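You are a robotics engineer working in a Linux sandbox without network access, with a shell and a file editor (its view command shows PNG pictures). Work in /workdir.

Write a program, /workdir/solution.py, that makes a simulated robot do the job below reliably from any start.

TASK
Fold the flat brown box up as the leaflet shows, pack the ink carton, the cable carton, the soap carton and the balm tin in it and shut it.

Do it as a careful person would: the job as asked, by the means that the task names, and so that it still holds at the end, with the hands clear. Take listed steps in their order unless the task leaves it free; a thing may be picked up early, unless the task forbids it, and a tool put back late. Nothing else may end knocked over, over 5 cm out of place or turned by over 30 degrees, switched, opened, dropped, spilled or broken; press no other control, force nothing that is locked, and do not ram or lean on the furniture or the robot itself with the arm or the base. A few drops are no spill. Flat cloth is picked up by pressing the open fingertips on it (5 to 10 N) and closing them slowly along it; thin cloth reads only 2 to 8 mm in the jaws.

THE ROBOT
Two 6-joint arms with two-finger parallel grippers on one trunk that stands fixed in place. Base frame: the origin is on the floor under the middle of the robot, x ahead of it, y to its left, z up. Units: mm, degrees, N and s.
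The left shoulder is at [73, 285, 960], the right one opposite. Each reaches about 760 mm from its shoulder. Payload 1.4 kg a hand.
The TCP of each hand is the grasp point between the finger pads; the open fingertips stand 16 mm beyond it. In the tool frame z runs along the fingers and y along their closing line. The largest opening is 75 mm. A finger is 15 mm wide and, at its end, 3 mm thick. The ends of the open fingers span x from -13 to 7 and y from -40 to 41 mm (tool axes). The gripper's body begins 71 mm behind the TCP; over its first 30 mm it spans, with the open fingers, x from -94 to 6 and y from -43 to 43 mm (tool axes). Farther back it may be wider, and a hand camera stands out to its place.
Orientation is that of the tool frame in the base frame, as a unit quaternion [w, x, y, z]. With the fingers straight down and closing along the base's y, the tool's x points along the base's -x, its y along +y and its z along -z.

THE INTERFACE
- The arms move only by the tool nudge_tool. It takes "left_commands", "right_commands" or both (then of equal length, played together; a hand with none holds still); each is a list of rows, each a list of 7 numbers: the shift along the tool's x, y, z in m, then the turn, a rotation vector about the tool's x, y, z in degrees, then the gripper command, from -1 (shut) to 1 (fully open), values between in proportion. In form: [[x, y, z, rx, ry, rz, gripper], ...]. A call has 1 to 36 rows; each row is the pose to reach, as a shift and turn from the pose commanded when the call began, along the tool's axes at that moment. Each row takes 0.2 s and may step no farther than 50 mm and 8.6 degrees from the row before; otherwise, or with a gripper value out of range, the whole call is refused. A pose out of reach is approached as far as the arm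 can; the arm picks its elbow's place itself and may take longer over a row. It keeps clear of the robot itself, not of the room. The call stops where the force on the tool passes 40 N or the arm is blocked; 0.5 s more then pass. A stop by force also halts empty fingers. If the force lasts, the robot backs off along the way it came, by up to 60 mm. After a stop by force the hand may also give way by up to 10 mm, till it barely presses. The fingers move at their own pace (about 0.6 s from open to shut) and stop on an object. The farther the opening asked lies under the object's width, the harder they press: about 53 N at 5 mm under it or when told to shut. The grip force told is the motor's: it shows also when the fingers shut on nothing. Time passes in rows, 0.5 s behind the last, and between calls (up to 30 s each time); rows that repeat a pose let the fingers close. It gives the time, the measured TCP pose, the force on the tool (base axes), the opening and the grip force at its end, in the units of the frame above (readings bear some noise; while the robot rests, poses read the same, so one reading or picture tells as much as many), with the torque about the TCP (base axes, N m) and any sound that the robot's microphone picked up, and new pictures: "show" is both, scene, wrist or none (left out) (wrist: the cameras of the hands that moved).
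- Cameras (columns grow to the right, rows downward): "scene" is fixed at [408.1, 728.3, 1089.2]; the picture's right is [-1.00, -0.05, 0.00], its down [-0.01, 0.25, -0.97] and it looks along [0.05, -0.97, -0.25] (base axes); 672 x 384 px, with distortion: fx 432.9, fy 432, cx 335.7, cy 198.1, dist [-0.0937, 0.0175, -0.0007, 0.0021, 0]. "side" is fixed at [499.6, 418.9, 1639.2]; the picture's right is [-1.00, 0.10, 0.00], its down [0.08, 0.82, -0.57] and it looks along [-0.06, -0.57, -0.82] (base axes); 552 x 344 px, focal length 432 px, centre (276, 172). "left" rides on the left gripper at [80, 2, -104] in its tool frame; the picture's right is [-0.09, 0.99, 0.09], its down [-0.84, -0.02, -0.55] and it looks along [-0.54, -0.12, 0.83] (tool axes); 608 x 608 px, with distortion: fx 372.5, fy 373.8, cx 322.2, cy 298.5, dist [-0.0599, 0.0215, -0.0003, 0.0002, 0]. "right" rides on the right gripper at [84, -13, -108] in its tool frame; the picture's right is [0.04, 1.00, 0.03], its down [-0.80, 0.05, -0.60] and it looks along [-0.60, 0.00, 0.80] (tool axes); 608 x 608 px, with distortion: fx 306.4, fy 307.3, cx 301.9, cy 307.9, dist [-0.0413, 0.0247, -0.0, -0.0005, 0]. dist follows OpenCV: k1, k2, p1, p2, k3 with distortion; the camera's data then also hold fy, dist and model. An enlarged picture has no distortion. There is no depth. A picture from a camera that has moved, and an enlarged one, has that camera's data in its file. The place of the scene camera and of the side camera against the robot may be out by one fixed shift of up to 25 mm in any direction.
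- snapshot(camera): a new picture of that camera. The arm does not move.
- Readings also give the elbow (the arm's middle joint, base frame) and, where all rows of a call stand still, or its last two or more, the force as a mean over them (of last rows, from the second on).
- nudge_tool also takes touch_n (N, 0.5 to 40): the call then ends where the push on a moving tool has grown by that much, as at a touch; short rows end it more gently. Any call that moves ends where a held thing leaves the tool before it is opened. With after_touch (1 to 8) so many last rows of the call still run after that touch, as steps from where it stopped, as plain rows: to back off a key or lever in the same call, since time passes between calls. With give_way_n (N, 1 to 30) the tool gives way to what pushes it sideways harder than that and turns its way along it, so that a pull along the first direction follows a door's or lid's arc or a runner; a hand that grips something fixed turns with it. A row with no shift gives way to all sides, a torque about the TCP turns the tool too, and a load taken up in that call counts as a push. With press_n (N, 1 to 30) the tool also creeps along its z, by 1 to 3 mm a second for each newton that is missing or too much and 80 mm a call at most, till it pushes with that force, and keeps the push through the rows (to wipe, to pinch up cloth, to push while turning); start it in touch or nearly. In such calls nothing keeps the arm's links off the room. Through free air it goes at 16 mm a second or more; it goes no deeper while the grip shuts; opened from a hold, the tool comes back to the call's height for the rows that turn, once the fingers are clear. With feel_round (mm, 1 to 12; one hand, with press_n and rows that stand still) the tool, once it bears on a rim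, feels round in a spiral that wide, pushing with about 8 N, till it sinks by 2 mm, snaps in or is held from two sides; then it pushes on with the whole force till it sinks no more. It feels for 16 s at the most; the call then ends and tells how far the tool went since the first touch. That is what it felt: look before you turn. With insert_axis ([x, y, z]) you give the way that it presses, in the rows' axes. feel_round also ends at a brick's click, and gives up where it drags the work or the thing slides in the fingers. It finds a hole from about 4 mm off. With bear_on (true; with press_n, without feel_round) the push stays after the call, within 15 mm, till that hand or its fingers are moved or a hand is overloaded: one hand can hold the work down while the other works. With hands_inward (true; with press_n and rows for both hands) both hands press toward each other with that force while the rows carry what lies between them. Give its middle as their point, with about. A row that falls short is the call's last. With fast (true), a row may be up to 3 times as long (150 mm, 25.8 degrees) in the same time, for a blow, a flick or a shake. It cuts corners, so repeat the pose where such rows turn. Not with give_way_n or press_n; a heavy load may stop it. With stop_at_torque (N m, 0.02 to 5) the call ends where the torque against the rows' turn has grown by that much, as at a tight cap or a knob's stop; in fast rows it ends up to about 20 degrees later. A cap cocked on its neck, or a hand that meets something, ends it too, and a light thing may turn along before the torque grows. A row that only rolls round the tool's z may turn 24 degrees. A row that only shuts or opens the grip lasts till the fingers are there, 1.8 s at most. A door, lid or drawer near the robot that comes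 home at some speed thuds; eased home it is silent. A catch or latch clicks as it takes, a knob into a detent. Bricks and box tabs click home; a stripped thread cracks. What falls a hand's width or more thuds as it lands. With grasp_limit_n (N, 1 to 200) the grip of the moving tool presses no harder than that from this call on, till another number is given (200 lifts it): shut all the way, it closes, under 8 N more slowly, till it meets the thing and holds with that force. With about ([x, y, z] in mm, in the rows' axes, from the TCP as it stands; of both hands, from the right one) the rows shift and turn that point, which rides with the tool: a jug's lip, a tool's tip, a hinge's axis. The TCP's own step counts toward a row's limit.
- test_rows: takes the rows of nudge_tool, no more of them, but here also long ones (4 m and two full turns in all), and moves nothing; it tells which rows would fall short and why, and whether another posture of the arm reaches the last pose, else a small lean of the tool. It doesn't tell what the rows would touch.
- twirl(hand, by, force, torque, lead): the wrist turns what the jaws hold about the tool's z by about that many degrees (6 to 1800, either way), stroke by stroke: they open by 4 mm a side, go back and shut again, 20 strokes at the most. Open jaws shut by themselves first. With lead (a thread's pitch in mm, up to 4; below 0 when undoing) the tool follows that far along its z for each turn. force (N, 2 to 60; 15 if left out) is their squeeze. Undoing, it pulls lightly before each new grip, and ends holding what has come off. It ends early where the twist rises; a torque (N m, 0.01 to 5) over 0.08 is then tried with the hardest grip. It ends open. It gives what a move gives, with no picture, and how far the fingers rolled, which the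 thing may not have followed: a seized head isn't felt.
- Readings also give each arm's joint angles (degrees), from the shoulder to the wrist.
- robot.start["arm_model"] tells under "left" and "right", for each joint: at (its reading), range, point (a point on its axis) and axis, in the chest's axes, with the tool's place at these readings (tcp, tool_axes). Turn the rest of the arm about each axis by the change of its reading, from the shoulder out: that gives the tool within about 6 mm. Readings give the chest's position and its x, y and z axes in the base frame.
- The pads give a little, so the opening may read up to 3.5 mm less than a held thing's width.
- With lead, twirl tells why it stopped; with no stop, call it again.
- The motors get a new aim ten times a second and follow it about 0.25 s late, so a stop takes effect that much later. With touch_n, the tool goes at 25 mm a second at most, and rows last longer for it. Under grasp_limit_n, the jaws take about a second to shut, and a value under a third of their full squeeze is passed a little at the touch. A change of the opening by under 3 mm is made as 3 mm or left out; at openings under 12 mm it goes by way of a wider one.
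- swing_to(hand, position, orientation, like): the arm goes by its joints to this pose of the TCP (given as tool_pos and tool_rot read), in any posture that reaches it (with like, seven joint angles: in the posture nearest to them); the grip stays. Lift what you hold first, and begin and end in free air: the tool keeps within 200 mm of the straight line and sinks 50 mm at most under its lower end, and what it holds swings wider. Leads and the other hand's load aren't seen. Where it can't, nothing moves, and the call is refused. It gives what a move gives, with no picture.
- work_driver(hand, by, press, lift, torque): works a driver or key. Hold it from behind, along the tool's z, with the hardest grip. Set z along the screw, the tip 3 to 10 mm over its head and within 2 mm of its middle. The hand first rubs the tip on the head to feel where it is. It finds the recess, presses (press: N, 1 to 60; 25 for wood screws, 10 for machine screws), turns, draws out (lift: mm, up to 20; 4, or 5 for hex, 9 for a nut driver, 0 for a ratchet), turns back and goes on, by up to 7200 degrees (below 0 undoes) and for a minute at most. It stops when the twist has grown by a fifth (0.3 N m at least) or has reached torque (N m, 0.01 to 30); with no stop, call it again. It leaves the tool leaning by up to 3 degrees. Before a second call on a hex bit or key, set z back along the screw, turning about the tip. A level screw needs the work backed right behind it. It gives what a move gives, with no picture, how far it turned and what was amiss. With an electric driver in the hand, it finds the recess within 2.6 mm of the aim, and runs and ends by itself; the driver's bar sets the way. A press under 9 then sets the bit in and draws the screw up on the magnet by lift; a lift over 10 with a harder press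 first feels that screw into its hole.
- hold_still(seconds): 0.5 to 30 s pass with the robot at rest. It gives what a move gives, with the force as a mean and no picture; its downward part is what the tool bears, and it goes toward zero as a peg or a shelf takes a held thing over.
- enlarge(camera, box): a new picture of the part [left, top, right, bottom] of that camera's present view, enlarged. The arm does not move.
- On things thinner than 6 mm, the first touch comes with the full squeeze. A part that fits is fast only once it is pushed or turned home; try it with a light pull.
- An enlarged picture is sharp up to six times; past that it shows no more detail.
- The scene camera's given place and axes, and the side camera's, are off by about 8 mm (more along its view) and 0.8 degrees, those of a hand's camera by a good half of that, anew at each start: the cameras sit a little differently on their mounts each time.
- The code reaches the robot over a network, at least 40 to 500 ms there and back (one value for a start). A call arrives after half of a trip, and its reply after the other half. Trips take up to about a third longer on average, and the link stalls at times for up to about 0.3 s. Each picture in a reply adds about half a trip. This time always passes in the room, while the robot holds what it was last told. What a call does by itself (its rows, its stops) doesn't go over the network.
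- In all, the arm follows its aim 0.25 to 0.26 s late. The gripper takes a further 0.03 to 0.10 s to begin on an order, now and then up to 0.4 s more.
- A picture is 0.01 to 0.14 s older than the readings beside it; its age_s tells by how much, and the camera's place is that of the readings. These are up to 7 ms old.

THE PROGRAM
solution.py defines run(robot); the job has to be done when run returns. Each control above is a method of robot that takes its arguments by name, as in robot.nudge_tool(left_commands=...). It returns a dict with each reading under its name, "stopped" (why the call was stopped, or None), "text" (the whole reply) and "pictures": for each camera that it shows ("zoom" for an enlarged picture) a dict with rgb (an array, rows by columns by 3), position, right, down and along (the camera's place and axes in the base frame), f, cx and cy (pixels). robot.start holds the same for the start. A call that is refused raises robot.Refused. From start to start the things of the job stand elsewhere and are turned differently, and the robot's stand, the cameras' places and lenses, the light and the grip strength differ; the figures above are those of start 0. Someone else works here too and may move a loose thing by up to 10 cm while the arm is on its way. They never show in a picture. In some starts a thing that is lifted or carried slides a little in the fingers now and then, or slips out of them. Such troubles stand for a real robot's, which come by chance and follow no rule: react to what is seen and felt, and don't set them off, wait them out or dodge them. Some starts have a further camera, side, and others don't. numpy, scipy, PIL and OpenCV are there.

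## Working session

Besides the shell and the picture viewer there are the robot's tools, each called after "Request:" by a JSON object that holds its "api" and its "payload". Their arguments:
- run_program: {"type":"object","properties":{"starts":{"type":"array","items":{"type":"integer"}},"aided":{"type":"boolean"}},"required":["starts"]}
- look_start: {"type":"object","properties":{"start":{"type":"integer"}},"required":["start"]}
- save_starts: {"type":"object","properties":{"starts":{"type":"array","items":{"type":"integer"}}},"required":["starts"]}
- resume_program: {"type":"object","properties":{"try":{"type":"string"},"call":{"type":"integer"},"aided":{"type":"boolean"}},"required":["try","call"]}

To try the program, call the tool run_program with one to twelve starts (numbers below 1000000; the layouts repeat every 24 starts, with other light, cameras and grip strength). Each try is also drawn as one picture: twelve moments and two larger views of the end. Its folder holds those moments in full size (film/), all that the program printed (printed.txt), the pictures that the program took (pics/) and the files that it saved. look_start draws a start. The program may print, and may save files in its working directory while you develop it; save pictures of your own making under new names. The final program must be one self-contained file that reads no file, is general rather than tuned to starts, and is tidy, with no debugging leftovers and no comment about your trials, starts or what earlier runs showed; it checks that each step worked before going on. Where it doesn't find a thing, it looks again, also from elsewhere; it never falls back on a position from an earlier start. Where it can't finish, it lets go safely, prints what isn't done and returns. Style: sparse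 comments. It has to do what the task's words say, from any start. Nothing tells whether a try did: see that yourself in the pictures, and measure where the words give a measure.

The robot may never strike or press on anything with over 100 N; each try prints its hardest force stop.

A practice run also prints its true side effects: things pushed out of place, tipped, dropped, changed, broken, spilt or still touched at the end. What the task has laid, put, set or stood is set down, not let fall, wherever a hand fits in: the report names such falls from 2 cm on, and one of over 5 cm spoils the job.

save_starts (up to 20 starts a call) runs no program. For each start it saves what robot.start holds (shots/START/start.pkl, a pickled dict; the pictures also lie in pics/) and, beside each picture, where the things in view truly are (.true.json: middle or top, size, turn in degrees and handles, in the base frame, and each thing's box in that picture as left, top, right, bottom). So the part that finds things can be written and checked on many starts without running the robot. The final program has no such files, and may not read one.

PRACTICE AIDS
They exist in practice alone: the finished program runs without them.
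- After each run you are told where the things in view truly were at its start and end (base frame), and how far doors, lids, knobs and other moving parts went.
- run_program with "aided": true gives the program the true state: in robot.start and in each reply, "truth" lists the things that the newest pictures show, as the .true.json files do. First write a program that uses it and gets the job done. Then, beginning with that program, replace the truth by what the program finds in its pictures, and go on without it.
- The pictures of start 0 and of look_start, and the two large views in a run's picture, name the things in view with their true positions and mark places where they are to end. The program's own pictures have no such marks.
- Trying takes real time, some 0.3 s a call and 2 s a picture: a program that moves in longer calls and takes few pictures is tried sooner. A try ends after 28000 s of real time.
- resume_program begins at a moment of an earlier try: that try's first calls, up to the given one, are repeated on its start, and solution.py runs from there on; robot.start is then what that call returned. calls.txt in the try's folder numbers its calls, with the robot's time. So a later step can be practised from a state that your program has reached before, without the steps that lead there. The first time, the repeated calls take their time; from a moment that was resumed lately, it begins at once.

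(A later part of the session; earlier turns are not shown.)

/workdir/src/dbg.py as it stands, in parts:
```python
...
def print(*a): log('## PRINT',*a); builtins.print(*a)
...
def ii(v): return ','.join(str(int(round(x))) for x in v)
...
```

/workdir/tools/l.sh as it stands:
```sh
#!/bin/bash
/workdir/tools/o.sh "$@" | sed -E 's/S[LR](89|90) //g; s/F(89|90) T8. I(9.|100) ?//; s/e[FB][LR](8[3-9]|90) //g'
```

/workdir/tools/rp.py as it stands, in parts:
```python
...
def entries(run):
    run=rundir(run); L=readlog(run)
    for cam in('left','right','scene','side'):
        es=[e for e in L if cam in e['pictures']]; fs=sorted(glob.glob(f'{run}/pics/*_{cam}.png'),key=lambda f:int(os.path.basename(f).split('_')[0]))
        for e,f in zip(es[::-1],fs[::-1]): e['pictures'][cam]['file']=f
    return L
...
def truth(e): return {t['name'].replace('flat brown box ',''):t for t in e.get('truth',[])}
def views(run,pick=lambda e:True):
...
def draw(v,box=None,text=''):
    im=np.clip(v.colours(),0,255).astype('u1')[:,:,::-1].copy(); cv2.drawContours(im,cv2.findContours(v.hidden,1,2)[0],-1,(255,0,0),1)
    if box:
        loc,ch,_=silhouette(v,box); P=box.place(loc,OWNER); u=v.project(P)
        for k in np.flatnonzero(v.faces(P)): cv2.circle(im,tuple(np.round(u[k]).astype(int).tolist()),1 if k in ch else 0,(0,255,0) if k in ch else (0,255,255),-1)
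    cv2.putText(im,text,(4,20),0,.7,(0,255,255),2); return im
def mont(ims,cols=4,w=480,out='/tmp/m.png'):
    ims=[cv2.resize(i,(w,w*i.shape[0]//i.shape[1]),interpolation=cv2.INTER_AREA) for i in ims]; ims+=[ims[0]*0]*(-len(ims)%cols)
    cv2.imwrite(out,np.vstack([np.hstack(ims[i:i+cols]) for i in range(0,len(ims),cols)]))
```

```bash
cd /workdir && cat src/c_see.py
```

```text
# ---------------------------------------------------------------- the box
# Its frame: origin under the middle of the base, x along the front wall to the right, y towards the lid.

def mirrored(*half):
    return [*half, *[(-x, y) for x, y in half[::-1]]]


def make_panels():
    """Name: parent, a point on the crease, the way in which the panel leaves it, outline."""
    panels = {
        "base": (None, (0, 0), Y, mirrored((96.5, -66.5), (96.5, 66.7))),
        "front": ("base", (0, -66.5), -Y, mirrored((97.3, -116.5), (97.3, -72), (96, -66.5))),
        "top": ("front", (0, -116.5), -Y, mirrored((93.2, -123.3), (93.5, -116.5))),
        "inner": ("top", (0, -123.3), -Y, mirrored((36.5, -170.9), (39, -174), (68.5, -174), (71, -170.9),
                                                   (90.7, -170.9), (93.2, -123.3))),
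        "back": ("base", (0, 66.7), Y, mirrored((96.4, 66.7), (96.4, 116.8))),
        "lid": ("back", (0, 116.8), Y, mirrored((93, 116.8), (93, 240))),
        "flap": ("lid", (0, 240), Y, mirrored((88, 240), (76.2, 281.5))),
    }
    for s in (-1, 1):
        def outline(points, end=1):
            return [(s * x, end * y) for x, y in points][::s * end]

        panels["side", s] = ("base", (96.5 * s, 0), s * X,
                             outline([(96.5, -63.3), (146.5, -63.3), (146.5, 63.3), (96.5, 63.3)]))
        panels["wing", s] = ("lid", (92 * s, 0), s * X, outline(
            [(92, 123.3), (104, 128), (117, 140), (128, 157), (134.5, 170), (134.5, 218), (92, 234.6)]))
        for end in (-1, 1):
            panels["ear", s, end] = (("side", s), (0, 63.3 * end), end * Y, outline(
                [(99.6, 63.3), (144.5, 63.3), (144.5, 102.4), (134.5, 122.4), (99.6, 122.4)], end))
    return panels


def dotted(outline, step=3):
    """Points along an outline, and the outward direction at each."""
    points, outward = [], []
    for p, q in zip(outline, outline[1:] + outline[:1]):
        p, q = vec(*p, 0), vec(*q, 0)
        count = int(norm(q - p) / step) + 1
        points += [p + (q - p) * (k + 0.5) / count for k in range(count)]
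        outward += [np.cross(unit(q - p), Z)] * count
    return np.array(points), np.array(outward)


CARD = 3.0
CENTRE = vec(0, 45, 0)
PANELS = make_panels()
NAMES = list(PANELS)
SLOTS = [[(x, -57), (x + 36.5, -57), (x + 36.5, -61.7), (x, -61.7)] for x in (35, -71.5)]
LOOPS = [dotted(outline) for outline in [PANELS["base"][3], *SLOTS, *[PANELS[name][3] for name in NAMES[1:]]]]
EDGE, OUTWARD = (np.vstack(part) for part in zip(*LOOPS))
LOOP = np.repeat(range(len(LOOPS)), [len(points) for points, _ in LOOPS])
OWNER = np.maximum(LOOP - len(SLOTS), 0)


class Box:
    """State: x, y, z, two tilts, yaw, and the angle of each crease."""

    def __init__(self, state):
        self.state = np.r_[state, np.zeros(5 + len(NAMES) - len(state))]

    def __getitem__(self, name):
        return self.state[5 + NAMES.index(name)]

    def __setitem__(self, name, angle):
        self.state[5 + NAMES.index(name)] = angle

    @property
    def p(self):
        return self.state[:3]

    @property
    def R(self):
        return turn((*self.state[3:5], 0)) @ turn(Z * self.state[5])

    def at(self, p, R, gap=0.0, push=(0, 0, 0), point=(0, 0, 0)):
        """The pose that brings `point` (tool axes, from between the fingertips) to p in the box's frame."""
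        return Pose(self.p + self.R @ (vec(*p) - R @ point), self.R @ R, gap, self.R @ push)

    def towards(self, other, t):
        """Part of the way to another place, turning about the blank's centre of weight."""
        box = Box(self.state)
        box.state[5] += t * wrap(other.state[5] - self.state[5])
        box.state[:3] = (1 - t) * (self.p + self.R @ CENTRE) + t * (other.p + other.R @ CENTRE) - box.R @ CENTRE
        return box

    def folded(self, **angles):
        box = Box(self.state)
        for name, angle in angles.items():
            box[name] = angle
        return box

    def tipped(self, angle):
        """Tipped forward over the foot of the front wall."""
        box = Box(self.state)
        box.state[3:5] = angle * self.R[:2, 0]
        box.state[:3] += (self.R - box.R) @ (0, -68, 0)
        return box

    def frames(self):
        frames = {"base": (self.R, self.p)}
        for name, angle in zip(NAMES[1:], self.state[6:]):
            parent, crease, way, _ = PANELS[name]
            (R, p), crease = frames[parent], vec(*crease, CARD / 2)
            folded = R @ turn((way[1] * angle, -way[0] * angle, 0))
            frames[name] = folded, p + (R - folded) @ crease
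        return frames

    def spot(self, name, x, y, z=CARD / 2):
        """Where a point of the flat blank has got to, in the box's frame."""
        R, p = self.frames()[name]
        return self.R.T @ (p + R @ (x, y, z) - self.p)

    def outlines(self):
        return [np.pad(PANELS[name][3], ((0, 0), (0, 1))) @ R.T + p for name, (R, p) in self.frames().items()]

    def place(self, points, owners):
        R, p = map(np.array, zip(*self.frames().values()))
        return np.einsum("nij,nj->ni", R[owners], points) + p[owners]


# ---------------------------------------------------------------- cameras

def arm_parts(arm):
    frames = links(arm.side, arm.q + arm.offsets)
    joints = [p + arm.base for p, _ in frames[1:5]] + [frames[4][0] + arm.base - 55 * frames[3][1][:, 0]]
    cube = block(*[(-36, 36)] * 3)
    return hand_parts(arm.now) + [np.vstack([a + cube, b + cube]) for a, b in zip(joints, joints[1:])]


class View:
    """A picture from a hand's camera."""

    def __init__(self, picture, arm, other):
        self.arm, self.q, self.raw = arm, arm.q + arm.slack, picture["rgb"]
        self.focal = vec(picture["f"], picture.get("fy", picture["f"]))
        self.centre, self.dist = vec(picture["cx"], picture["cy"]), picture.get("dist", np.zeros(5))
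        p, R = arm.reading
        self.seat = R.T @ (picture["position"] - p) - TIP, R.T @ np.c_[picture["right"], picture["down"], picture["along"]]
        self.locate()
        self.hidden = np.zeros(self.raw.shape[:2], np.uint8)
        for part in hand_parts(arm.now)[:4] + arm_parts(other):
            if self.faces(part).any():
                hull = cv2.convexHull(self.project(part).astype(np.int32))
                margin = 5 * self.focal[0] / norm(part - self.p, axis=1).mean() + 3
                cv2.fillConvexPoly(self.hidden, hull, 1)
                cv2.polylines(self.hidden, [hull], True, 1, int(2 * margin))

    def locate(self):
        hand = self.arm.pose_at(self.q)
        self.p = hand.p + hand.R @ (self.seat[0] + self.arm.mount[:3])
        self.R = hand.R @ turn(self.arm.mount[3:]) @ self.seat[1]

    def faces(self, points):
        rays = points - self.p
        return rays @ self.R[:, 2] > 0.5 * norm(rays, axis=-1)

    def project(self, points):
        local = (points - self.p) @ self.R
        xy = local[..., :2] / np.maximum(local[..., 2:], 0.3 * norm(local, axis=-1, keepdims=True))
        r2 = np.minimum((xy ** 2).sum(-1, keepdims=True), 3)
        k1, k2, p1, p2, _ = self.dist
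        skew = vec(p2, p1)
        return self.centre + self.focal * (xy * (1 + k1 * r2 + k2 * r2 ** 2 + 2 * (xy @ skew)[..., None]) + r2 * skew)

    def sees(self, points):
        return self.faces(points) & (sample(1 - self.hidden, self.project(points)) > 0)

    def colours(self):
        """The picture, balanced so that the table is grey."""
        return cv2.GaussianBlur(self.raw.astype(np.float32), (0, 0), 0.8) * self.arm.gains.astype(np.float32)


def sample(image, pixels):
    found = cv2.remap(image, pixels.astype(np.float32).reshape(len(pixels), -1, 2), None, cv2.INTER_LINEAR)
    return found.reshape(pixels.shape[:-1] + image.shape[2:])


def grid(xs, ys, z, step):
    x, y = np.meshgrid(np.arange(*xs, step), np.arange(*ys, step))
    return np.stack([x, y, np.full(x.shape, z)], -1).astype(float)


def is_card(colours):
    r, g, b = np.moveaxis(np.log(colours + 3), -1, 0)
    return (r - b > 0.33) & (r - b < 1.2) & (g - b > 0.33 * (r - b)) & (g - b < 0.8 * (r - b))


def balance(arm, views, z):
    table = grid((300, 680), (-240, 420), z, 4)
    pixels = np.vstack([sample(cv2.blur(view.raw, (3, 3)), view.project(table))[view.sees(table)] for view in views]) + 1.0
    warmth = np.log(pixels[:, 0] / pixels[:, 2])
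    pixels = pixels[warmth < np.percentile(warmth, 15) + 0.25]
    arm.gains = 128 / np.median(pixels[pixels.sum(1) > np.median(pixels.sum(1))], axis=0)


def find_edges(view, feature, points, outward, along, radius, least=2.0):
    """Looks across projected edges for the place where `feature` ends; gives pixels, normals and which were found."""
    pixels = view.project(points)
    normals = (view.project(points + along) - pixels) @ [[0, -1], [1, 0]]
    normals /= norm(normals, axis=1, keepdims=True) + 1e-9
    normals *= np.sign(((view.project(points + outward) - pixels) * normals).sum(1, keepdims=True))
    steps = np.arange(-radius - 4, radius + 4.5)
    lines = pixels[:, None] + steps[:, None] * normals[:, None]
    values = sample(feature, lines)
    fall = -gaussian_filter1d(values, 1.0, axis=1, order=1)
    usable = gaussian_filter1d(sample(1.0 - view.hidden, lines), 1.5, axis=1, mode="constant") > 0.98
    usable &= np.roll(values, -2, 1) < 0.6 * np.roll(values, 3, 1)
    best = (fall * usable * np.exp(-0.35 * (steps / radius) ** 2)).argmax(1).clip(1, len(steps) - 2)
    before, peak, after = (fall[range(len(best)), best + k] for k in (-1, 0, 1))
    shift = steps[best] + np.clip((before - after) / (2 * (before - 2 * peak + after) - 1e-6), -1, 1)
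    return pixels + shift[:, None] * normals, normals, (peak > least) & usable[range(len(best)), best]


def silhouette(view, box):
    """Edge points on the faces turned to the camera, and the numbers of those that stand against the background."""
    points, outward, up = (box.place(EDGE + shift, OWNER) for shift in (0, OUTWARD, Z))
    local = EDGE + np.outer(((view.p - points) * (up - points)).sum(1) > 0, CARD * Z)
    outward, points = outward - points, box.place(local, OWNER)
    pixels, covered = view.project(points), np.zeros_like(view.hidden)
    for k in range(len(LOOPS)):
        cv2.fillPoly(covered, [(pixels[LOOP == k] * 8).astype(np.int32)], int(not 0 < k <= len(SLOTS)), shift=3)
    away = view.project(points + outward) - pixels
    beyond = pixels + 2.5 * away / (norm(away, axis=1, keepdims=True) + 1e-9)
    return local, np.flatnonzero(view.sees(points) & (sample(covered, beyond) == 0)), covered


def descend(errors, state, prior, spread, scale):
    """Robust Gauss-Newton steps on the entries that have a spread; gives the state and its information."""
    free = np.flatnonzero(spread)
    state = state.copy()
    for _ in range(2):
        now = errors(state)
        slopes = np.array([errors(state + 0.05 * step) - now for step in np.eye(len(state))[free]]).T / 0.05
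        change = np.zeros(len(free))
        for _ in range(6):
            weights = 1 / (scale ** 2 + (now + slopes @ change) ** 2) / 4
            information = slopes.T * weights @ slopes + np.diag(spread[free] ** -2.0)
            change = -np.linalg.solve(information, slopes.T @ (weights * now) + (state - prior)[free] / spread[free] ** 2)
        state[free] += change
    return state, information


def fit_box(views, box, spread, radii=(20, 10, 5, 3)):
    """The box near `box` whose outline matches the pictures, with how much of each panel's outline was found."""
    features = [view.colours() @ np.float32([1, 0, -1]) for view in views]
    fitted = Box(box.state)
    for radius in radii:
        matches, shown = [], np.zeros(len(NAMES))
        for view, feature in zip(views, features):
            local, chosen, _ = silhouette(view, fitted)
            if len(chosen):
                local, owners, out = local[chosen], OWNER[chosen], OUTWARD[chosen]
                points, outward, along = (fitted.place(local + shift, owners) for shift in (0, out, np.cross(Z, out)))
                pixels, normals, found = find_edges(view, feature, points, outward - points, along - points, radius)
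                matches.append((view, local[found], owners[found], pixels[found], normals[found]))
                shown += np.bincount(owners, minlength=len(NAMES))

        def errors(state):
            return np.concatenate([[]] + [((view.project(Box(state).place(local, owners)) - pixels) * normals).sum(1)
                                          for view, local, owners, pixels, normals in matches])

        fitted.state, fitted.information = descend(errors, fitted.state, box.state, spread.state, max(radius / 5, 0.7))
    owners = np.concatenate([[]] + [match[2] for match in matches]).astype(int)
    fitted.shown = shown
    fitted.found = np.bincount(owners[abs(errors(fitted.state)) < 1 + len(views) / 2], minlength=len(NAMES))
    fitted.support = fitted.found.sum() / (shown.sum() + 10)
    return fitted


def guess_blank(views, z):
    """The two likeliest poses of the flat blank, facing opposite ways."""
    step, half = 4, 80
    table = grid((-200, 1000), (-720, 720), z, step)
    votes = sum((2.0 * is_card(sample(view.colours(), view.project(table))) - 1) * view.sees(table) for view in views)
    votes = (votes / (sum(view.sees(table) for view in views) + 0.5)).astype(np.float32)
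    guesses = []
    for yaw in range(-180, 180, 3):
        shape = np.zeros((2 * half + 1, 2 * half + 1), np.float32)
        for *_, outline in PANELS.values():
            cv2.fillPoly(shape, [np.round(outline @ turn(Z * yaw)[:2, :2].T / step + half).astype(np.int32)], 1)
        _, score, _, (column, row) = cv2.minMaxLoc(cv2.matchTemplate(votes, shape, cv2.TM_CCORR))
        guesses.append((score, *table[row + half, column + half], 0, 0, yaw))
    best = max(guesses)
    return [Box(guess[1:]) for guess in (best, max(g for g in guesses if abs(wrap(g[-1] - best[-1])) > 90))]


def sight_blank(views, box, radii):
    """Where each picture by itself puts the flat blank, for those that show it well."""
    fits = [(view, fit_box([view], box, Box((25, 25, 15, 3, 3, 5)), radii)) for view in views]
    return [(view, fit) for view, fit in fits if fit.support > 0.55 and fit.found.sum() > 60]


def calibrate(arms, rounds):
    """Finds the joint, base and camera offsets with which all sightings of each round agree; gives the last box."""
    spread = np.tile(vec(0.7, 0.7, 0.7, 3, 3, 3, 10, 10, 5, 4, 4, 4, 0.4, 0.4, 0.4), 2)
    wobble = np.diag(vec(0.6, 0.6, 0.6, 0.15, 0.15, 0.15) ** 2)
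    start = np.concatenate([np.r_[arm.offsets, arm.base, arm.mount] for arm in arms] + [[rounds[0][0].z]] +
                           [sightings[0].flat for sightings in rounds])

    def errors(x):
        for arm, values in zip(arms, x[:30].reshape(2, 15)):
            arm.offsets, arm.base, arm.mount = values[:6], values[6:9], values[9:]
        out = [x[:30] / spread]
        for sightings, (px, py, yaw) in zip(rounds, x[31:].reshape(-1, 3)):
            for seen in sightings:
                view = seen.view
                view.locate()
                twist = np.degrees(cv2.Rodrigues(view.R @ seen.R @ turn(-Z * yaw))[0].ravel())
                out.append(seen.weight @ np.r_[view.p + view.R @ seen.p - (px, py, x[30]), twist])
        return np.concatenate(out)

    for seen in itertools.chain(*rounds):
        seen.weight = np.linalg.inv(np.linalg.cholesky(seen.covariance + wobble))
    x = least_squares(errors, start, loss="soft_l1", max_nfev=15).x
    x = least_squares(errors, x, loss="cauchy", f_scale=2.5, max_nfev=15).x
    errors(x)
    return Box((x[-3], x[-2], x[30], 0, 0, x[-1]))


class Sighting:
    """The blank's pose in the axes of the camera that saw it."""

    def __init__(self, view, fit):
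        self.view, self.p, self.R = view, view.R.T @ (fit.p - view.p), view.R.T @ fit.R
        self.z, self.flat, self.covariance = fit.p[2], fit.state[[0, 1, 5]], np.linalg.inv(fit.information)
```

```bash
cd /workdir && cat src/c_table.py tools/o.sh tools/rp.py tools/plan.py; ls runs | tail -8
```

```text
# ---------------------------------------------------------------- the table and the goods

GOODS = {"ink carton": (48, 70), "cable carton": (42, 88.5), "soap carton": (46, 66), "balm tin": (51, 51)}
GOOD_HEIGHT = 18
CELL = 2


def disc(diameter):
    return cv2.getStructuringElement(cv2.MORPH_ELLIPSE, (int(diameter / CELL) | 1,) * 2)


def opened(image, size):
    return cv2.morphologyEx(image, cv2.MORPH_OPEN, disc(size))


def closed(image, size):
    return cv2.morphologyEx(image, cv2.MORPH_CLOSE, disc(size))


def looks_like(name, colours):
    r, g, b = np.moveaxis(np.log(colours + 6), -1, 0)
    if name == "ink carton":
        mask = (b - r > 0.3) & (b > g)
    elif name == "soap carton":
        mask = (r - g > 0.17) & (r - g < 0.85) & (b - g > -0.15 * (r - g)) & (b < r)
    elif name == "balm tin":
        mask = (g - r > 0.07) & (g - b > 0.1)
    else:
        mask = (g - opened(closed(g, 10), 58) > 0.22) & (abs(r - b) < 0.2) & (abs(r - g) < 0.15)
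    mask = opened(closed(np.uint8(mask), 12), 18) if name == "cable carton" else closed(np.uint8(mask), 12)
    for loop in cv2.findContours(mask, cv2.RETR_EXTERNAL, cv2.CHAIN_APPROX_SIMPLE)[0]:
        if max(cv2.boundingRect(loop)[2:]) * CELL < 140:
            cv2.fillConvexPoly(mask, cv2.convexHull(loop), 1)
    return opened(mask, 10)


class Good:
    """p is the middle of its underside; yaw is the direction of its width."""

    def __init__(self, name, p, yaw, scale=1.0):
        self.name, self.p, self.yaw, self.scale = name, vec(*p), yaw, scale
        self.width, self.length = scale * vec(*GOODS[name])
        self.round = self.width == self.length

    def outline(self):
        ring = np.arange(0, 360, 15)
        shape = np.c_[cos(ring), sin(ring), 0 * ring] if self.round else block((-1, 1), (-1, 1), [0])[[0, 1, 3, 2]]
        return self.p + shape * (self.width / 2, self.length / 2, 0) @ turn(Z * self.yaw).T


class Plan:
    """The pictures laid out on a level plane, in cells."""

    def __init__(self, views, z, xs=(100, 800), ys=(-560, 620)):
        self.points = grid(xs, ys, z, CELL)
        self.views = views
        self.seen = [view.sees(self.points) for view in views]
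        self.colours = [sample(view.colours(), view.project(self.points)) for view in views]

    def cells(self, points):
        return np.round((points - self.points[0, 0])[..., :2] / CELL).astype(np.int32)

    def index(self, points):
        columns, rows = self.cells(points).T
        return rows.clip(0, self.points.shape[0] - 1), columns.clip(0, self.points.shape[1] - 1)

    def fill(self, *outlines):
        mask = np.zeros(self.points.shape[:2], np.uint8)
        for outline in outlines:
            cv2.fillPoly(mask, [self.cells(outline)], 1)
        return mask

    def vote(self, layers):
        """The mean over the pictures, in which steep views count more."""
        weights = [seen * ((view.p - self.points)[..., 2] / norm(view.p - self.points, axis=-1)) ** 4
                   for view, seen in zip(self.views, self.seen)]
        return (sum(w * layer for w, layer in zip(weights, layers)) / (sum(weights) + 0.01)).astype(np.float32)

    def find(self, name, table):
        """The good whose top lies in this plane, or None."""
        masks = [looks_like(name, colours) for colours in self.colours]
        votes, half, guesses = self.vote(masks) * (table.inset(self.points) > -25), 32, []
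        for yaw in range(0, 180, 10):
            inside = self.fill(Good(name, self.points[half, half], yaw).outline())[:2 * half + 1, :2 * half + 1]
            band = cv2.dilate(inside, disc(30)) - cv2.dilate(inside, disc(10))
            shape = np.float32(inside / inside.sum() - 1.5 * band / band.sum())
            _, score, _, (column, row) = cv2.minMaxLoc(cv2.filter2D(votes, -1, shape, borderType=cv2.BORDER_CONSTANT))
            guesses.append((score, *self.points[row, column], yaw))
        score, x, y, z, yaw = max(guesses)
        self.score = score
        if score < 0.4:
            return None
        ring = np.arange(0, 360, 15)
        ways, reaches = np.c_[cos(ring), sin(ring), 0 * ring].T, []
        inside = self.fill(Good(name, (x, y, z), yaw).outline())
        for view, mask, seen in zip(self.views, masks, self.seen):
            if seen[inside > 0].all() and mask[inside > 0].mean() > 0.6:
                reaches.append((view.p, (self.points[mask * cv2.dilate(inside, disc(50)) > 0] @ ways).max(0) + CELL / 2))

        def errors(state):
            top, out = Good(name, (*state[:2], z), state[2], state[3]).outline(), [[(state[3] - 1) * 30]]
            for eye, reach in reaches:
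                foot = eye + (top - eye) * (eye[2] - z) / (eye[2] - z + GOOD_HEIGHT * (name != "cable carton"))
                out.append(((np.vstack([top, foot]) @ ways).max(0) - reach) * unit(eye - top[0])[2] ** 2)
            return np.concatenate(out)

        fits = [least_squares(errors, (x, y, yaw + a, 1), loss="cauchy", x_scale=(1, 1, 2, 0.03)) for a in (0, 60, 120)]
        x, y, yaw, scale = min(fits, key=lambda fit: fit.cost).x
        return Good(name, (x, y, z - GOOD_HEIGHT), yaw, scale)


class Table(Plan):
    """Its near and right edge, and where things stand on it."""

    def __init__(self, views, box):
        super().__init__(views, box.p[2])
        things, slopes = [], []
        for colours, seen in zip(self.colours, self.seen):
            logs = np.log(colours + 6)
            level = cv2.GaussianBlur(logs[..., 1], (0, 0), 1)
            dark = cv2.morphologyEx(opened(level, 58), cv2.MORPH_CLOSE, np.ones((71, 71))) - level > 0.45
            things.append((np.ptp(logs, axis=-1) > 0.25) | dark | (level - opened(level, 30) > 0.25))
            slopes.append(np.clip(np.gradient(level), -0.05, 0.05) * cv2.erode(np.uint8(seen & ~is_card(colours)), disc(14)))
        self.taken = np.uint8(self.vote(things) > 0.5)
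        self.edges = [self.edge(self.vote([slope[k] for slope in slopes]), heading, box.p) for k, heading in ((1, 0), (0, 90))]

    def edge(self, rise, heading, inside):
        """Inward normal and offset of the first sharp line beyond which the pictures are darker."""
        lines = []
        for angle in np.arange(heading - 15, heading + 15, 0.5):
            normal = vec(cos(angle), sin(angle), 0)
            beyond = np.int32((inside - self.points) @ normal / CELL)
            near = (beyond > 0) & (beyond < 250) & (abs((self.points - inside) @ np.cross(Z, normal)) < 330)
            sums = np.bincount(beyond[near], rise[near], 250)
            lines += [(sums[k] - max(sums[k - 6], 0), k, angle) for k in range(50, 250)]
        strong = [line for least in [0.55 * max(lines)[0]] for line in lines if line[0] >= least]
        first = min(k for _, k, _ in strong)
        _, k, angle = max(line for line in strong if line[1] < first + 8)
        normal = vec(cos(angle), sin(angle), 0)
        return normal, inside @ normal - CELL * k

    def inset(self, points):
        return np.minimum(*[points @ normal - offset for normal, offset in self.edges])

    def forget(self, outlines):
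        """Leaves only the things that are no part of the job."""
        self.taken = opened(self.taken * (1 - cv2.dilate(self.fill(*outlines), disc(50))) * (self.inset(self.points) > 25), 12)
        self.views = self.seen = self.colours = []


#!/bin/bash
# o.sh [pattern] [tail] [run prefix]: lines of out.txt of the latest call's runs
cd /workdir; date +%H:%M; p=${3:-$(ls runs|sort -V|tail -1|cut -d_ -f1)_*}
for d in $(ls -d runs/$p|sort -V); do echo "=== $d"; grep -E "${1:-.}" $d/out.txt | tail -n ${2:-100} | cut -c1-${W:-400}; done
"""offline: G=prog(); views(run) gives (entry,job,View) for each picture, with the program's state at that time"""
import sys,os,glob,pickle,cv2,numpy as np,json
sys.path.insert(0,'/workdir/tools'); from lg import readlog
exec(''.join(open(f).read() for f in sorted(glob.glob('/workdir/src/[a-e]_*.py'))+['/workdir/src/dbg.py'])); print=log=builtins.print
def rundir(n): return sorted(glob.glob(f'/workdir/runs/{n}'))[0]
def entries(run):
    run=rundir(run); L=readlog(run)
    for cam in('left','right','scene','side'):
        es=[e for e in L if cam in e['pictures']]; fs=sorted(glob.glob(f'{run}/pics/*_{cam}.png'),key=lambda f:int(os.path.basename(f).split('_')[0]))
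        for e,f in zip(es[::-1],fs[::-1]): e['pictures'][cam]['file']=f
    return L
def rgb(e):
    e=dict(e); e['pictures']={k:{**p,'rgb':cv2.imread(p['file'])[:,:,::-1].copy()} for k,p in e['pictures'].items() if 'file' in p}; return e
class Replay:
    Refused=Exception
    def __init__(s,run,n=0): s.L=[e for e in entries(run) if e['n']>=n]; s.start=[e for e in entries(run) if e['n']<=max(n,s.L[0]['n']) and 'left_tool_pos' in e][-1]; s.i=0
    def __getattr__(s,name):
        def f(**k): s.i+=1; return rgb(s.L[s.i])
        return f
def truth(e): return {t['name'].replace('flat brown box ',''):t for t in e.get('truth',[])}
def views(run,pick=lambda e:True):
    L=entries(run); R=Replay.__new__(Replay); R.start=[e for e in L if 'left_tool_pos' in e][0]
    for e in L:
        if 'state' in e and pick(e):
            b=Body(R); j=Job(b)
            for a,d in zip(b.arms,e['state']['arms']): vars(a).update(thaw(d,b))
            vars(j).update(thaw(e['state']['job'],b))
            for a in b.arms:
                if a.name in e['pictures']: yield e,j,View(rgb(e)['pictures'][a.name],a,b.other(a))
def draw(v,box=None,text=''):
    im=np.clip(v.colours(),0,255).astype('u1')[:,:,::-1].copy(); cv2.drawContours(im,cv2.findContours(v.hidden,1,2)[0],-1,(255,0,0),1)
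    if box:
        loc,ch,_=silhouette(v,box); P=box.place(loc,OWNER); u=v.project(P)
        for k in np.flatnonzero(v.faces(P)): cv2.circle(im,tuple(np.round(u[k]).astype(int).tolist()),1 if k in ch else 0,(0,255,0) if k in ch else (0,255,255),-1)
    cv2.putText(im,text,(4,20),0,.7,(0,255,255),2); return im
def mont(ims,cols=4,w=480,out='/tmp/m.png'):
    ims=[cv2.resize(i,(w,w*i.shape[0]//i.shape[1]),interpolation=cv2.INTER_AREA) for i in ims]; ims+=[ims[0]*0]*(-len(ims)%cols)
    cv2.imwrite(out,np.vstack([np.hstack(ims[i:i+cols]) for i in range(0,len(ims),cols)]))
import sys; sys.path.insert(0,'/workdir/tools')
from dry import *
import dry as D
def load(s):
    f=f'/tmp/sv{s}.pkl'
    if not os.path.exists(f):
        j,V,T=survey(f'025_start{s}' if s<12 else sorted(glob.glob(f'runs/*_start{s}/st_24.pkl'))[0].split('/')[1]); tb=Table(V,j.box); P=Plan(V,j.box.p[2]+18); G={n:P.find(n,tb) for n in GOODS}
        tb.forget(j.box.outlines()+[g.outline() for g in G.values()]); tb.views=tb.seen=tb.colours=None
        pickle.dump(freeze([j.box,tb,G]),open(f,'wb'))
    j,b,l,r=dry(400); j.box,j.table,j.goods=thaw(pickle.load(open(f,'rb')),b); b.robot.quiet=True
    for a in b.arms: a.goal=j.rest(a)
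    return j,b,l,r
if __name__=='__main__':
  D.clear=lambda j,p:((99,''),{})
  ims=[]
  for s in map(int,sys.argv[1:]):
    j,b,l,r=load(s); tb=j.table; im=np.full(tb.taken.shape+(3,),90,'u1'); im[tb.inset(tb.points)<0]=30; im[tb.taken>0]=(0,0,160); out=[]
    P=lambda o,c:cv2.polylines(im,[tb.cells(x) for x in o],True,c)
    P(j.box.outlines(),(60,120,160)); P([g.outline() for g in j.goods.values()],(0,255,255))
    b.look=lambda *a:[]; j.spot=lambda n,*a:j.goods[n]
    def carry(good,g,spin,place,end):
        out.append(f'{good.name[:4]}:{g.arm.name[0]} t{g.tilt} r{g.roll} s{spin:.0f}>{end:.0f}'+'!'*(g.room<20)); w=good.width; good.width=0; Packer.carry(j,good,g,spin,place,end); good.width=w; j.goods[good.name]=place
        if j.box['front']<45: P([place.outline()],(0,255,0)); P([np.array([good.p,place.p])],(255,255,255))
    j.carry=carry; b.grip=lambda a,f:47
    mv=j.move
    def pull(g):
        seen=[]
        j.move=lambda p,*a,**k:(seen.append(p),mv(p,*a,**k)); Packer.pull(j,g); j.move=mv; a,c=[list(p.values())[0] for p in seen if isinstance(list(p.values())[0],list)][0]
        j.goods[g.name]=Good(g.name,g.p+c.p-a.p,g.yaw,g.scale); out.append(f'PULL {g.name[:4]} {ii(c.p-a.p)}'); P([j.goods[g.name].outline()],(255,0,255))
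    j.pull=pull; t0=time.time()
    try:
        t=j.workplace(); P(t.outlines(),(255,160,60)); out.append(f'@{ii(t.p[:2])} aw{j.awkward(t):.0f}'); j.clear_for(t); out.append('|')
        j.box=Box((348,15,t.p[2],0,0,-90,90,90,90,44,10,0,*[90,0,88,88]*2)); j.pack()
    except Failed as e: out.append('FAILED '+str(e)+str([f.name for f in traceback.extract_tb(sys.exc_info()[2])]))
    print(s,'; '.join(out),'%.0fs %.0fs'%(b.robot.t,time.time()-t0)); ims.append(im.transpose(1,0,2)[::-1,::-1].copy())
  mont(ims,4,480)
046_start19
047_start19
048_start0
048_start1
048_start11
048_start3
048_start4
048_start6
```

```bash
cd /workdir && W=170 tools/l.sh '^## (>|EXC|CHEAT|good|box)' 40 | cut -c1-170
```

```text
11:39
=== runs/048_start0
## box 514,-153,740,77 err [0. 0. 0. 0.] sup 0.00 
## > 32 shift/shift heard: crack
## good ink carton 379,242,740 err 0,2,0,0 tilt 0  inbox 356,215,7
## good cable carton 488,105,740 err 15,15,0,-6 tilt 0  inbox 229,91,7
## good cable carton 473,74,740 err 0,-16,0,3 tilt 0  inbox 229,91,7
## good cable carton 492,100,740 err 19,10,0,-16 tilt 0  inbox 229,91,7
## good cable carton 469,80,740 err -4,-10,0,-5 tilt 0  inbox 229,91,7
## good cable carton 491,103,740 err 17,13,0,-15 tilt 0  inbox 229,91,7
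## good cable carton 469,77,740 err -5,-13,0,-5 tilt 0  inbox 229,91,7
## good cable carton 493,98,740 err 20,8,0,-7 tilt 0  inbox 229,91,7
## good cable carton 469,72,740 err -4,-18,0,-5 tilt 0  inbox 229,91,7
## good cable carton 491,99,740 err 18,9,0,-17 tilt 0  inbox 229,91,7
## good cable carton 468,76,740 err -5,-13,0,-6 tilt 0  inbox 229,91,7
## good cable carton 491,100,740 err 18,10,0,-16 tilt 0  inbox 229,91,7
## good cable carton 471,81,740 err -2,-9,0,-2 tilt 0  inbox 229,91,7
## good cable carton 489,101,740 err 16,11,0,-14 tilt 0  inbox 229,91,7
## good cable carton 468,76,740 err -5,-14,0,-5 tilt 0  inbox 229,91,7
## good cable carton 490,102,740 err 17,12,0,-15 tilt 0  inbox 229,91,7
## EXC <run_path>.Failed: the goods could not be cleared away from the flat box [('go', 1549), ('lay_out', 1394), ('clear_for', 1347)]
=== runs/048_start1
## box 413,-50,739,-101 err [0. 0. 0. 0.] sup 0.00 
## good soap carton 377,-260,739 err -1,-2,0,-3 tilt 0  inbox 212,6,7
## good balm tin 476,-261,739 err 0,-1,0,0 tilt 0  inbox 194,101,7
## box 410,-23,739,-93 err [-1.1 -0.2  0.  -0.3] sup 0.91 SR-2 eFL-2 F-2 B-2
## box 410,-22,739,-93 err [-1.5  0.5  0.  -0.4] sup 0.82 F-2
## EXC <run_path>.Failed: step went wrong: ['eFR', 'eBR'] [('go', 1549), ('make_tray', 1405), ('locate', 1539)]
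=== runs/048_start3
## box 436,164,738,-70 err [0. 0. 0. 0.] sup 0.00 
## > 32 shift/shift heard: crack
## good cable carton 358,441,738 err -22,2,0,-1 tilt 0  inbox -278,41,7
## good soap carton 495,419,738 err -1,2,0,1 tilt 0  inbox -216,143,7
## good balm tin 440,-50,738 err -2,0,0,0 tilt 0  inbox 203,-68,7
## good balm tin 378,538,738 err -1,1,0,0 tilt 0  inbox -369,74,7
## box 398,57,738,-78 err [-1.5 -1.   0.   0.4] sup 0.96 
## box 396,26,738,-86 err [-0.6 -0.7  0.  -0.1] sup 0.95 
## box 396,21,738,-89 err [-0.9 -0.4  0.   0.6] sup 0.96 
## box 398,21,738,-89 err [-1.6  0.   0.   0.4] sup 0.81 SR87
## EXC <run_path>.Failed: step went wrong: ['eFR', 'eBR'] [('go', 1549), ('make_tray', 1405), ('locate', 1539)]
=== runs/048_start4
## box 407,-105,736,-119 err [0. 0. 0. 0.] sup 0.00 
## > 32 shift/shift heard: crack
## good ink carton 378,241,736 err 2,-2,0,2 tilt 0  inbox -289,-196,7
## good cable carton 391,133,736 err 5,14,0,-9 tilt 0  inbox -186,-127,7
## good cable carton 389,119,736 err 3,0,0,0 tilt 0  inbox -186,-127,7
## good cable carton 391,132,736 err 5,13,0,-7 tilt 0  inbox -186,-127,7
## > 55 shift/shift heard: crack
## good cable carton 326,256,736 err -67,-84,0,-72 tilt 0  inbox -382,-228,7
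## good balm tin 296,-281,736 err -1,0,0,0 tilt 0  inbox 207,-10,7
## box 421,-39,736,-102 err [-0.6 -0.4  0.  -0.7] sup 0.94 
## box 420,-21,736,-94 err [-0.8 -0.6  0.  -0.4] sup 0.94 SL-2 F-2
## box 421,-18,736,-92 err [-0.  -0.8  0.   0.1] sup 0.94 SL-2 F-2
## box 422,-18,736,-92 err [ 0.  -0.7  0.  -0. ] sup 0.84 SL-2 SR87 F-2
## EXC <run_path>.Failed: step went wrong: ['eFR', 'eBR'] [('go', 1549), ('make_tray', 1405), ('locate', 1539)]
=== runs/048_start6
## box 444,73,728,-99 err [0. 0. 0. 0.] sup 0.00 
## good balm tin 359,-201,728 err 2,0,0,0 tilt 0  inbox 284,-43,7
## good soap carton 632,-135,728 err 3,-1,0,1 tilt 0  inbox 175,215,7
## > 52 shift/carry stopped in row 7 (right hand): the held thing left the tool; the commanded pose is now the measured one
## good soap carton 609,-132,728 err 2,-1,0,-1 tilt 0  inbox 176,192,7
## good soap carton 383,-40,731 err 3,1,0,-2 tilt 0  inbox 123,-45,10
## good soap carton 376,459,728 err -2,2,0,1 tilt 0  inbox -368,-126,7
## box 413,25,728,-91 err [-1.   0.   0.   0.2] sup 0.94 SR-2
## box 413,25,728,-91 err [-0.7  0.5  0.   0.1] sup 0.82 SR88
## EXC <run_path>.Failed: step went wrong: ['eFR', 'eBR'] [('go', 1549), ('make_tray', 1405), ('locate', 1539)]
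=== runs/048_start11
## box 442,-55,746,-110 err [0. 0. 0. 0.] sup 0.00 
## good ink carton 676,156,746 err -6,-4,0,5 tilt 0  inbox -281,157,7
## box 418,-20,746,-95 err [-0.7  0.5  0.   0.1] sup 0.92 
## box 414,-17,746,-92 err [-0.4  0.2  0.   0.9] sup 0.94 
## box 415,-16,746,-92 err [-1.   0.4  0.   0.8] sup 0.84 SR87
## EXC <run_path>.Failed: step went wrong: ['eFR', 'eBR'] [('go', 1549), ('make_tray', 1405), ('locate', 1539)]
```

```bash
cd /workdir && cat > /tmp/v.py <<'E'
import sys; sys.path.insert(0,'tools')
from rp import *
ims=[]
for run,ns in (('048_start0',(37,41,38,42,39,40,43)),('048_start3',range(25,36)),('048_start4',range(36,60))):
    for e,j,v in views(run,lambda e:e['n'] in ns):
        ims.append(draw(v,None,f"{run[-2:]} {e['n']} {v.arm.name}"))
print(len(ims)); mont(ims[:8],4,480)
E
python /tmp/v.py; grep -E '^(2[5-9]|3[0-5]) ' runs/048_start3/out.txt | cut -c1-150; grep -E '^(2[5-9]|3[0-9]) ' runs/048_start11/out.txt | cut -c1-150
```

```text
9
25 reach/travel L -151,144,161 d 2,-1,-1 f 0,-1,3 g75 R 418,-325,192 d 0,1,0 f 0,0,-1 g39 | 428,166,740,-70,0 
26 shift/reach L -153,145,81 d 0,0,0 f 0,0,1 g75 | 428,166,740,-70,0 
28 shift/shift L -150,168,5 d 0,-1,-1 f 0,-1,5 g62 | 428,166,740,-70,0 
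29 shift/grip L -149,171,5 d 0,1,-1 f 0,-1,5 g41 | 428,166,740,-70,0 
30 shift/carry L -278,42,37 d 0,0,-1 f 0,0,3 g41 | 428,166,740,-70,0 
31 shift/carry L -278,40,5 d -1,-2,-2 f 0,-1,6 g41 | 428,166,740,-70,0 
32 shift/shift L -279,43,5 d -1,1,-1 f 0,-1,5 g51 | 428,166,740,-70,0 
33 shift/shift L -283,28,94 d 0,-1,0 f 0,0,-1 g74 | 428,166,740,-70,0 
35 reach/rise L -283,28,163 d 0,-1,1 f 0,0,-1 g74 | 428,166,740,-70,0 
25 reach/travel L -263,72,155 d 1,3,1 f 0,-1,2 g75 R 326,-65,184 d 0,1,-1 f 0,0,2 g41 | 447,-52,746,-109,0 
26 shift/reach L -268,99,89 d -1,1,1 f 0,-1,2 g75 | 447,-52,746,-109,0 
28 shift/shift L -273,122,9 d -1,0,-1 f -1,-3,6 g65 | 447,-52,746,-109,0 
29 shift/grip L -273,126,11 d -1,4,1 f 0,-2,2 g0 | 447,-52,746,-109,0 
30 shift/shift L -273,125,11 d 0,4,0 f 0,-2,2 g66 | 447,-52,746,-109,0 
31 look_from/rise L -265,60,153 d 1,-2,-1 f 0,-1,2 g66 | 447,-52,746,-109,0 
32 look_from/travel L -285,-255,204 d 1,-2,0 f 0,1,3 g0 R 279,-52,204 d 0,-1,0 f 0,1,2 g0 | 447,-52,746,-109,0 
35 look_from/travel L -305,-140,184 d 0,2,0 f 0,0,-2 g0 R 223,48,183 d 1,2,-1 f 0,0,1 g0 | 447,-52,746,-109,0 
38 drag/travel L -78,-32,52 d -1,1,0 f -1,0,2 g0 R 77,-7,50 d 0,-1,-2 f 2,2,6 g0 | 447,-52,746,-109,0 
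39 lay_out/drag L -77,-34,9 d 0,0,-1 f -1,0,2 g0 R 77,-8,10 d 0,-1,0 f 1,1,3 g0 | 447,-52,746,-109,0 
```

View /tmp/m.png

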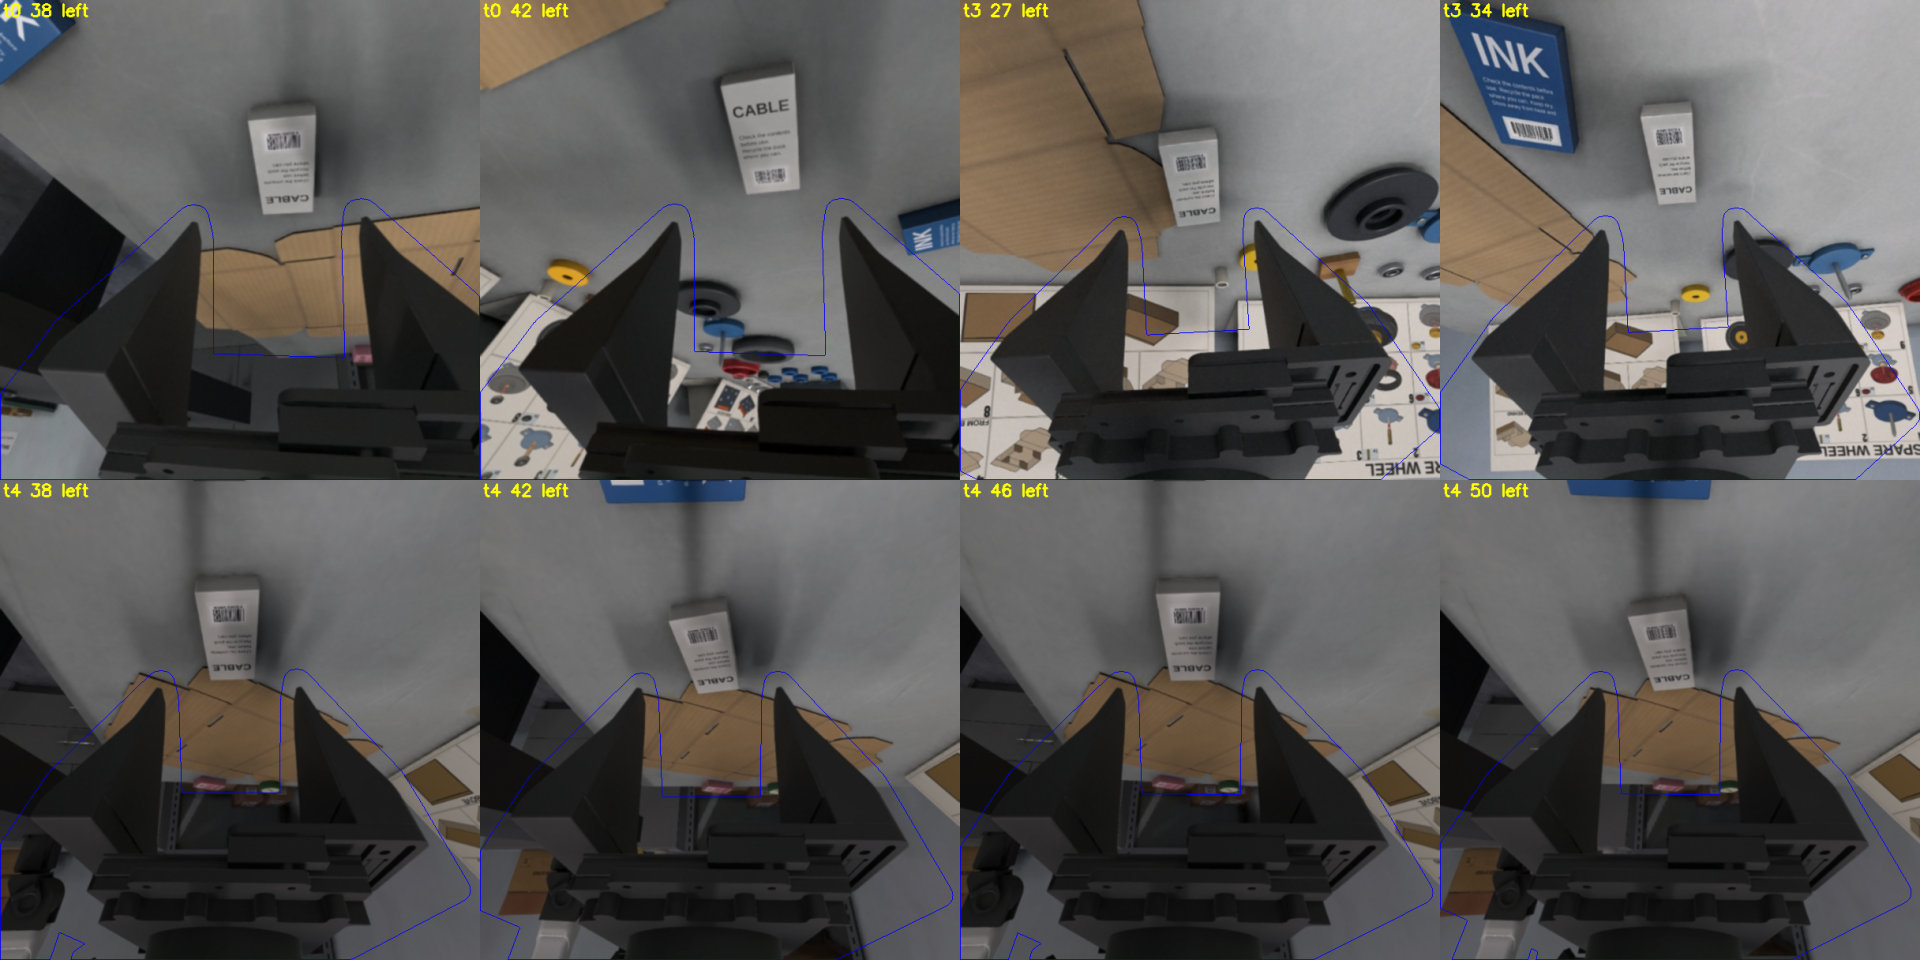

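```bash
cd /workdir && cat > /tmp/v.py <<'E'
import sys; sys.path.insert(0,'tools')
from rp import *
for run,name,ns in (('048_start11','ink carton',range(22,38)),('048_start6','soap carton',range(34,75)),('048_start4','cable carton',range(50,66))):
    print(run); last=None
    for e in entries(run):
        t=truth(e).get(name)
        if e['n'] in ns and t:
            s=(ii(t['centre']),round(t['yaw']),t.get('tilt'),t.get('size'))
            if s!=last: print(' ',e['n'],e['tag'],*s)
            last=s
E
python /tmp/v.py; grep -E '^(3[5-9]|4[0-9]|5[0-9]|6[0-9]) ' runs/048_start6/out.txt | grep -v look_from| cut -c1-110|sed 's/|.*//'; ls runs/048_start6; grep -n -i -E 'someone|moved|slip' runs/048_start6/*.txt | head
```

```text
048_start11
  22 look_from/travel 650,166,753 -5 0 [45.0, 65.0, 17.0]
  29 shift/grip 683,163,753 -3 0 [45.0, 65.0, 17.0]
  30 shift/shift 687,163,753 -3 0 [45.0, 65.0, 17.0]
048_start6
  34 shift/look 640,-132,740 -160 0 [43.0, 61.0, 19.0]
  38 shift/pull 637,-133,740 -160 0 [43.0, 61.0, 19.0]
  51 shift/grip 640,-132,744 -161 0 [43.0, 61.0, 19.0]
  52 shift/carry 614,-131,740 -156 0 [43.0, 61.0, 19.0]
  65 shift/grip 614,-132,741 -158 1 [43.0, 61.0, 19.0]
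  66 shift/carry 389,-42,773 -91 0 [43.0, 61.0, 19.0]
  67 shift/carry 388,-42,744 -91 0 [43.0, 61.0, 19.0]
  68 shift/shift 388,-41,743 -90 0 [43.0, 61.0, 19.0]
048_start4
  50 shift/look 379,120,746 -172 0 [41.0, 87.0, 18.0]
  52 shift/grip 383,119,746 -175 0 [41.0, 87.0, 18.0]
  53 shift/carry 385,340,781 -87 1 [41.0, 87.0, 18.0]
  54 shift/carry 385,341,747 -87 1 [41.0, 87.0, 18.0]
  55 shift/shift 386,341,746 -88 0 [41.0, 87.0, 18.0]
35 reach/rise R 285,-51,172 d 0,-1,1 f -1,1,-5 g75 
36 reach/travel L -236,-213,200 d 0,2,-1 f 0,0,3 g40 R 185,192,172 d -1,0,0 f 0,0,0 g0 
37 pull/reach R 172,220,48 d -1,1,0 f 0,1,-2 g0 
38 shift/pull R 233,87,6 d 11,-23,-12 f 0,0,1 g0 
39 shift/pull R 233,86,36 d 0,-1,0 f 0,0,0 g0 
47 reach/travel L -237,-213,201 d -1,2,0 f 0,0,-1 g40 R 174,167,172 d -2,4,1 f 0,1,-3 g73 
48 shift/reach R 161,191,85 d -1,1,0 f 0,0,-2 g73 
50 shift/shift R 176,222,11 d 0,0,-1 f -1,2,-4 g65 
51 shift/grip R 175,224,10 d -1,2,-2 f 1,-3,7 g45 
52 shift/carry R 152,109,41 d 31,152,-3 f -31,16,-83 g14 
53 shift/shift R 152,109,41 d 1,1,-1 f 0,0,0 g65 
61 reach/travel L -236,-214,201 d 0,1,-1 f 0,0,1 g40 R 163,167,172 d -1,1,0 f 0,0,0 g73 
62 shift/reach R 164,166,83 d 0,0,-1 f 0,-1,3 g73 
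64 shift/shift R 175,197,12 d -2,0,0 f 0,-1,1 g64 
65 shift/grip R 175,197,9 d -2,0,-3 f 1,-2,4 g44 
66 shift/carry R 123,-43,43 d 1,0,-1 f 1,0,2 g44 
67 shift/carry R 123,-44,13 d 2,-1,-2 f 2,-1,5 g44 
68 shift/shift R 122,-44,13 d 1,-1,-2 f 3,-1,7 g54 
69 shift/shift R 134,-57,102 d 1,-2,0 f 0,0,0 g74 
calls.txt
film
film.png
log.pkl
out.txt
pics
printed.txt
solution.py
st_102.pkl
st_106.pkl
st_24.pkl
st_34.pkl
st_46.pkl
st_60.pkl
st_70.pkl
st_81.pkl
st_86.pkl
st_90.pkl
```

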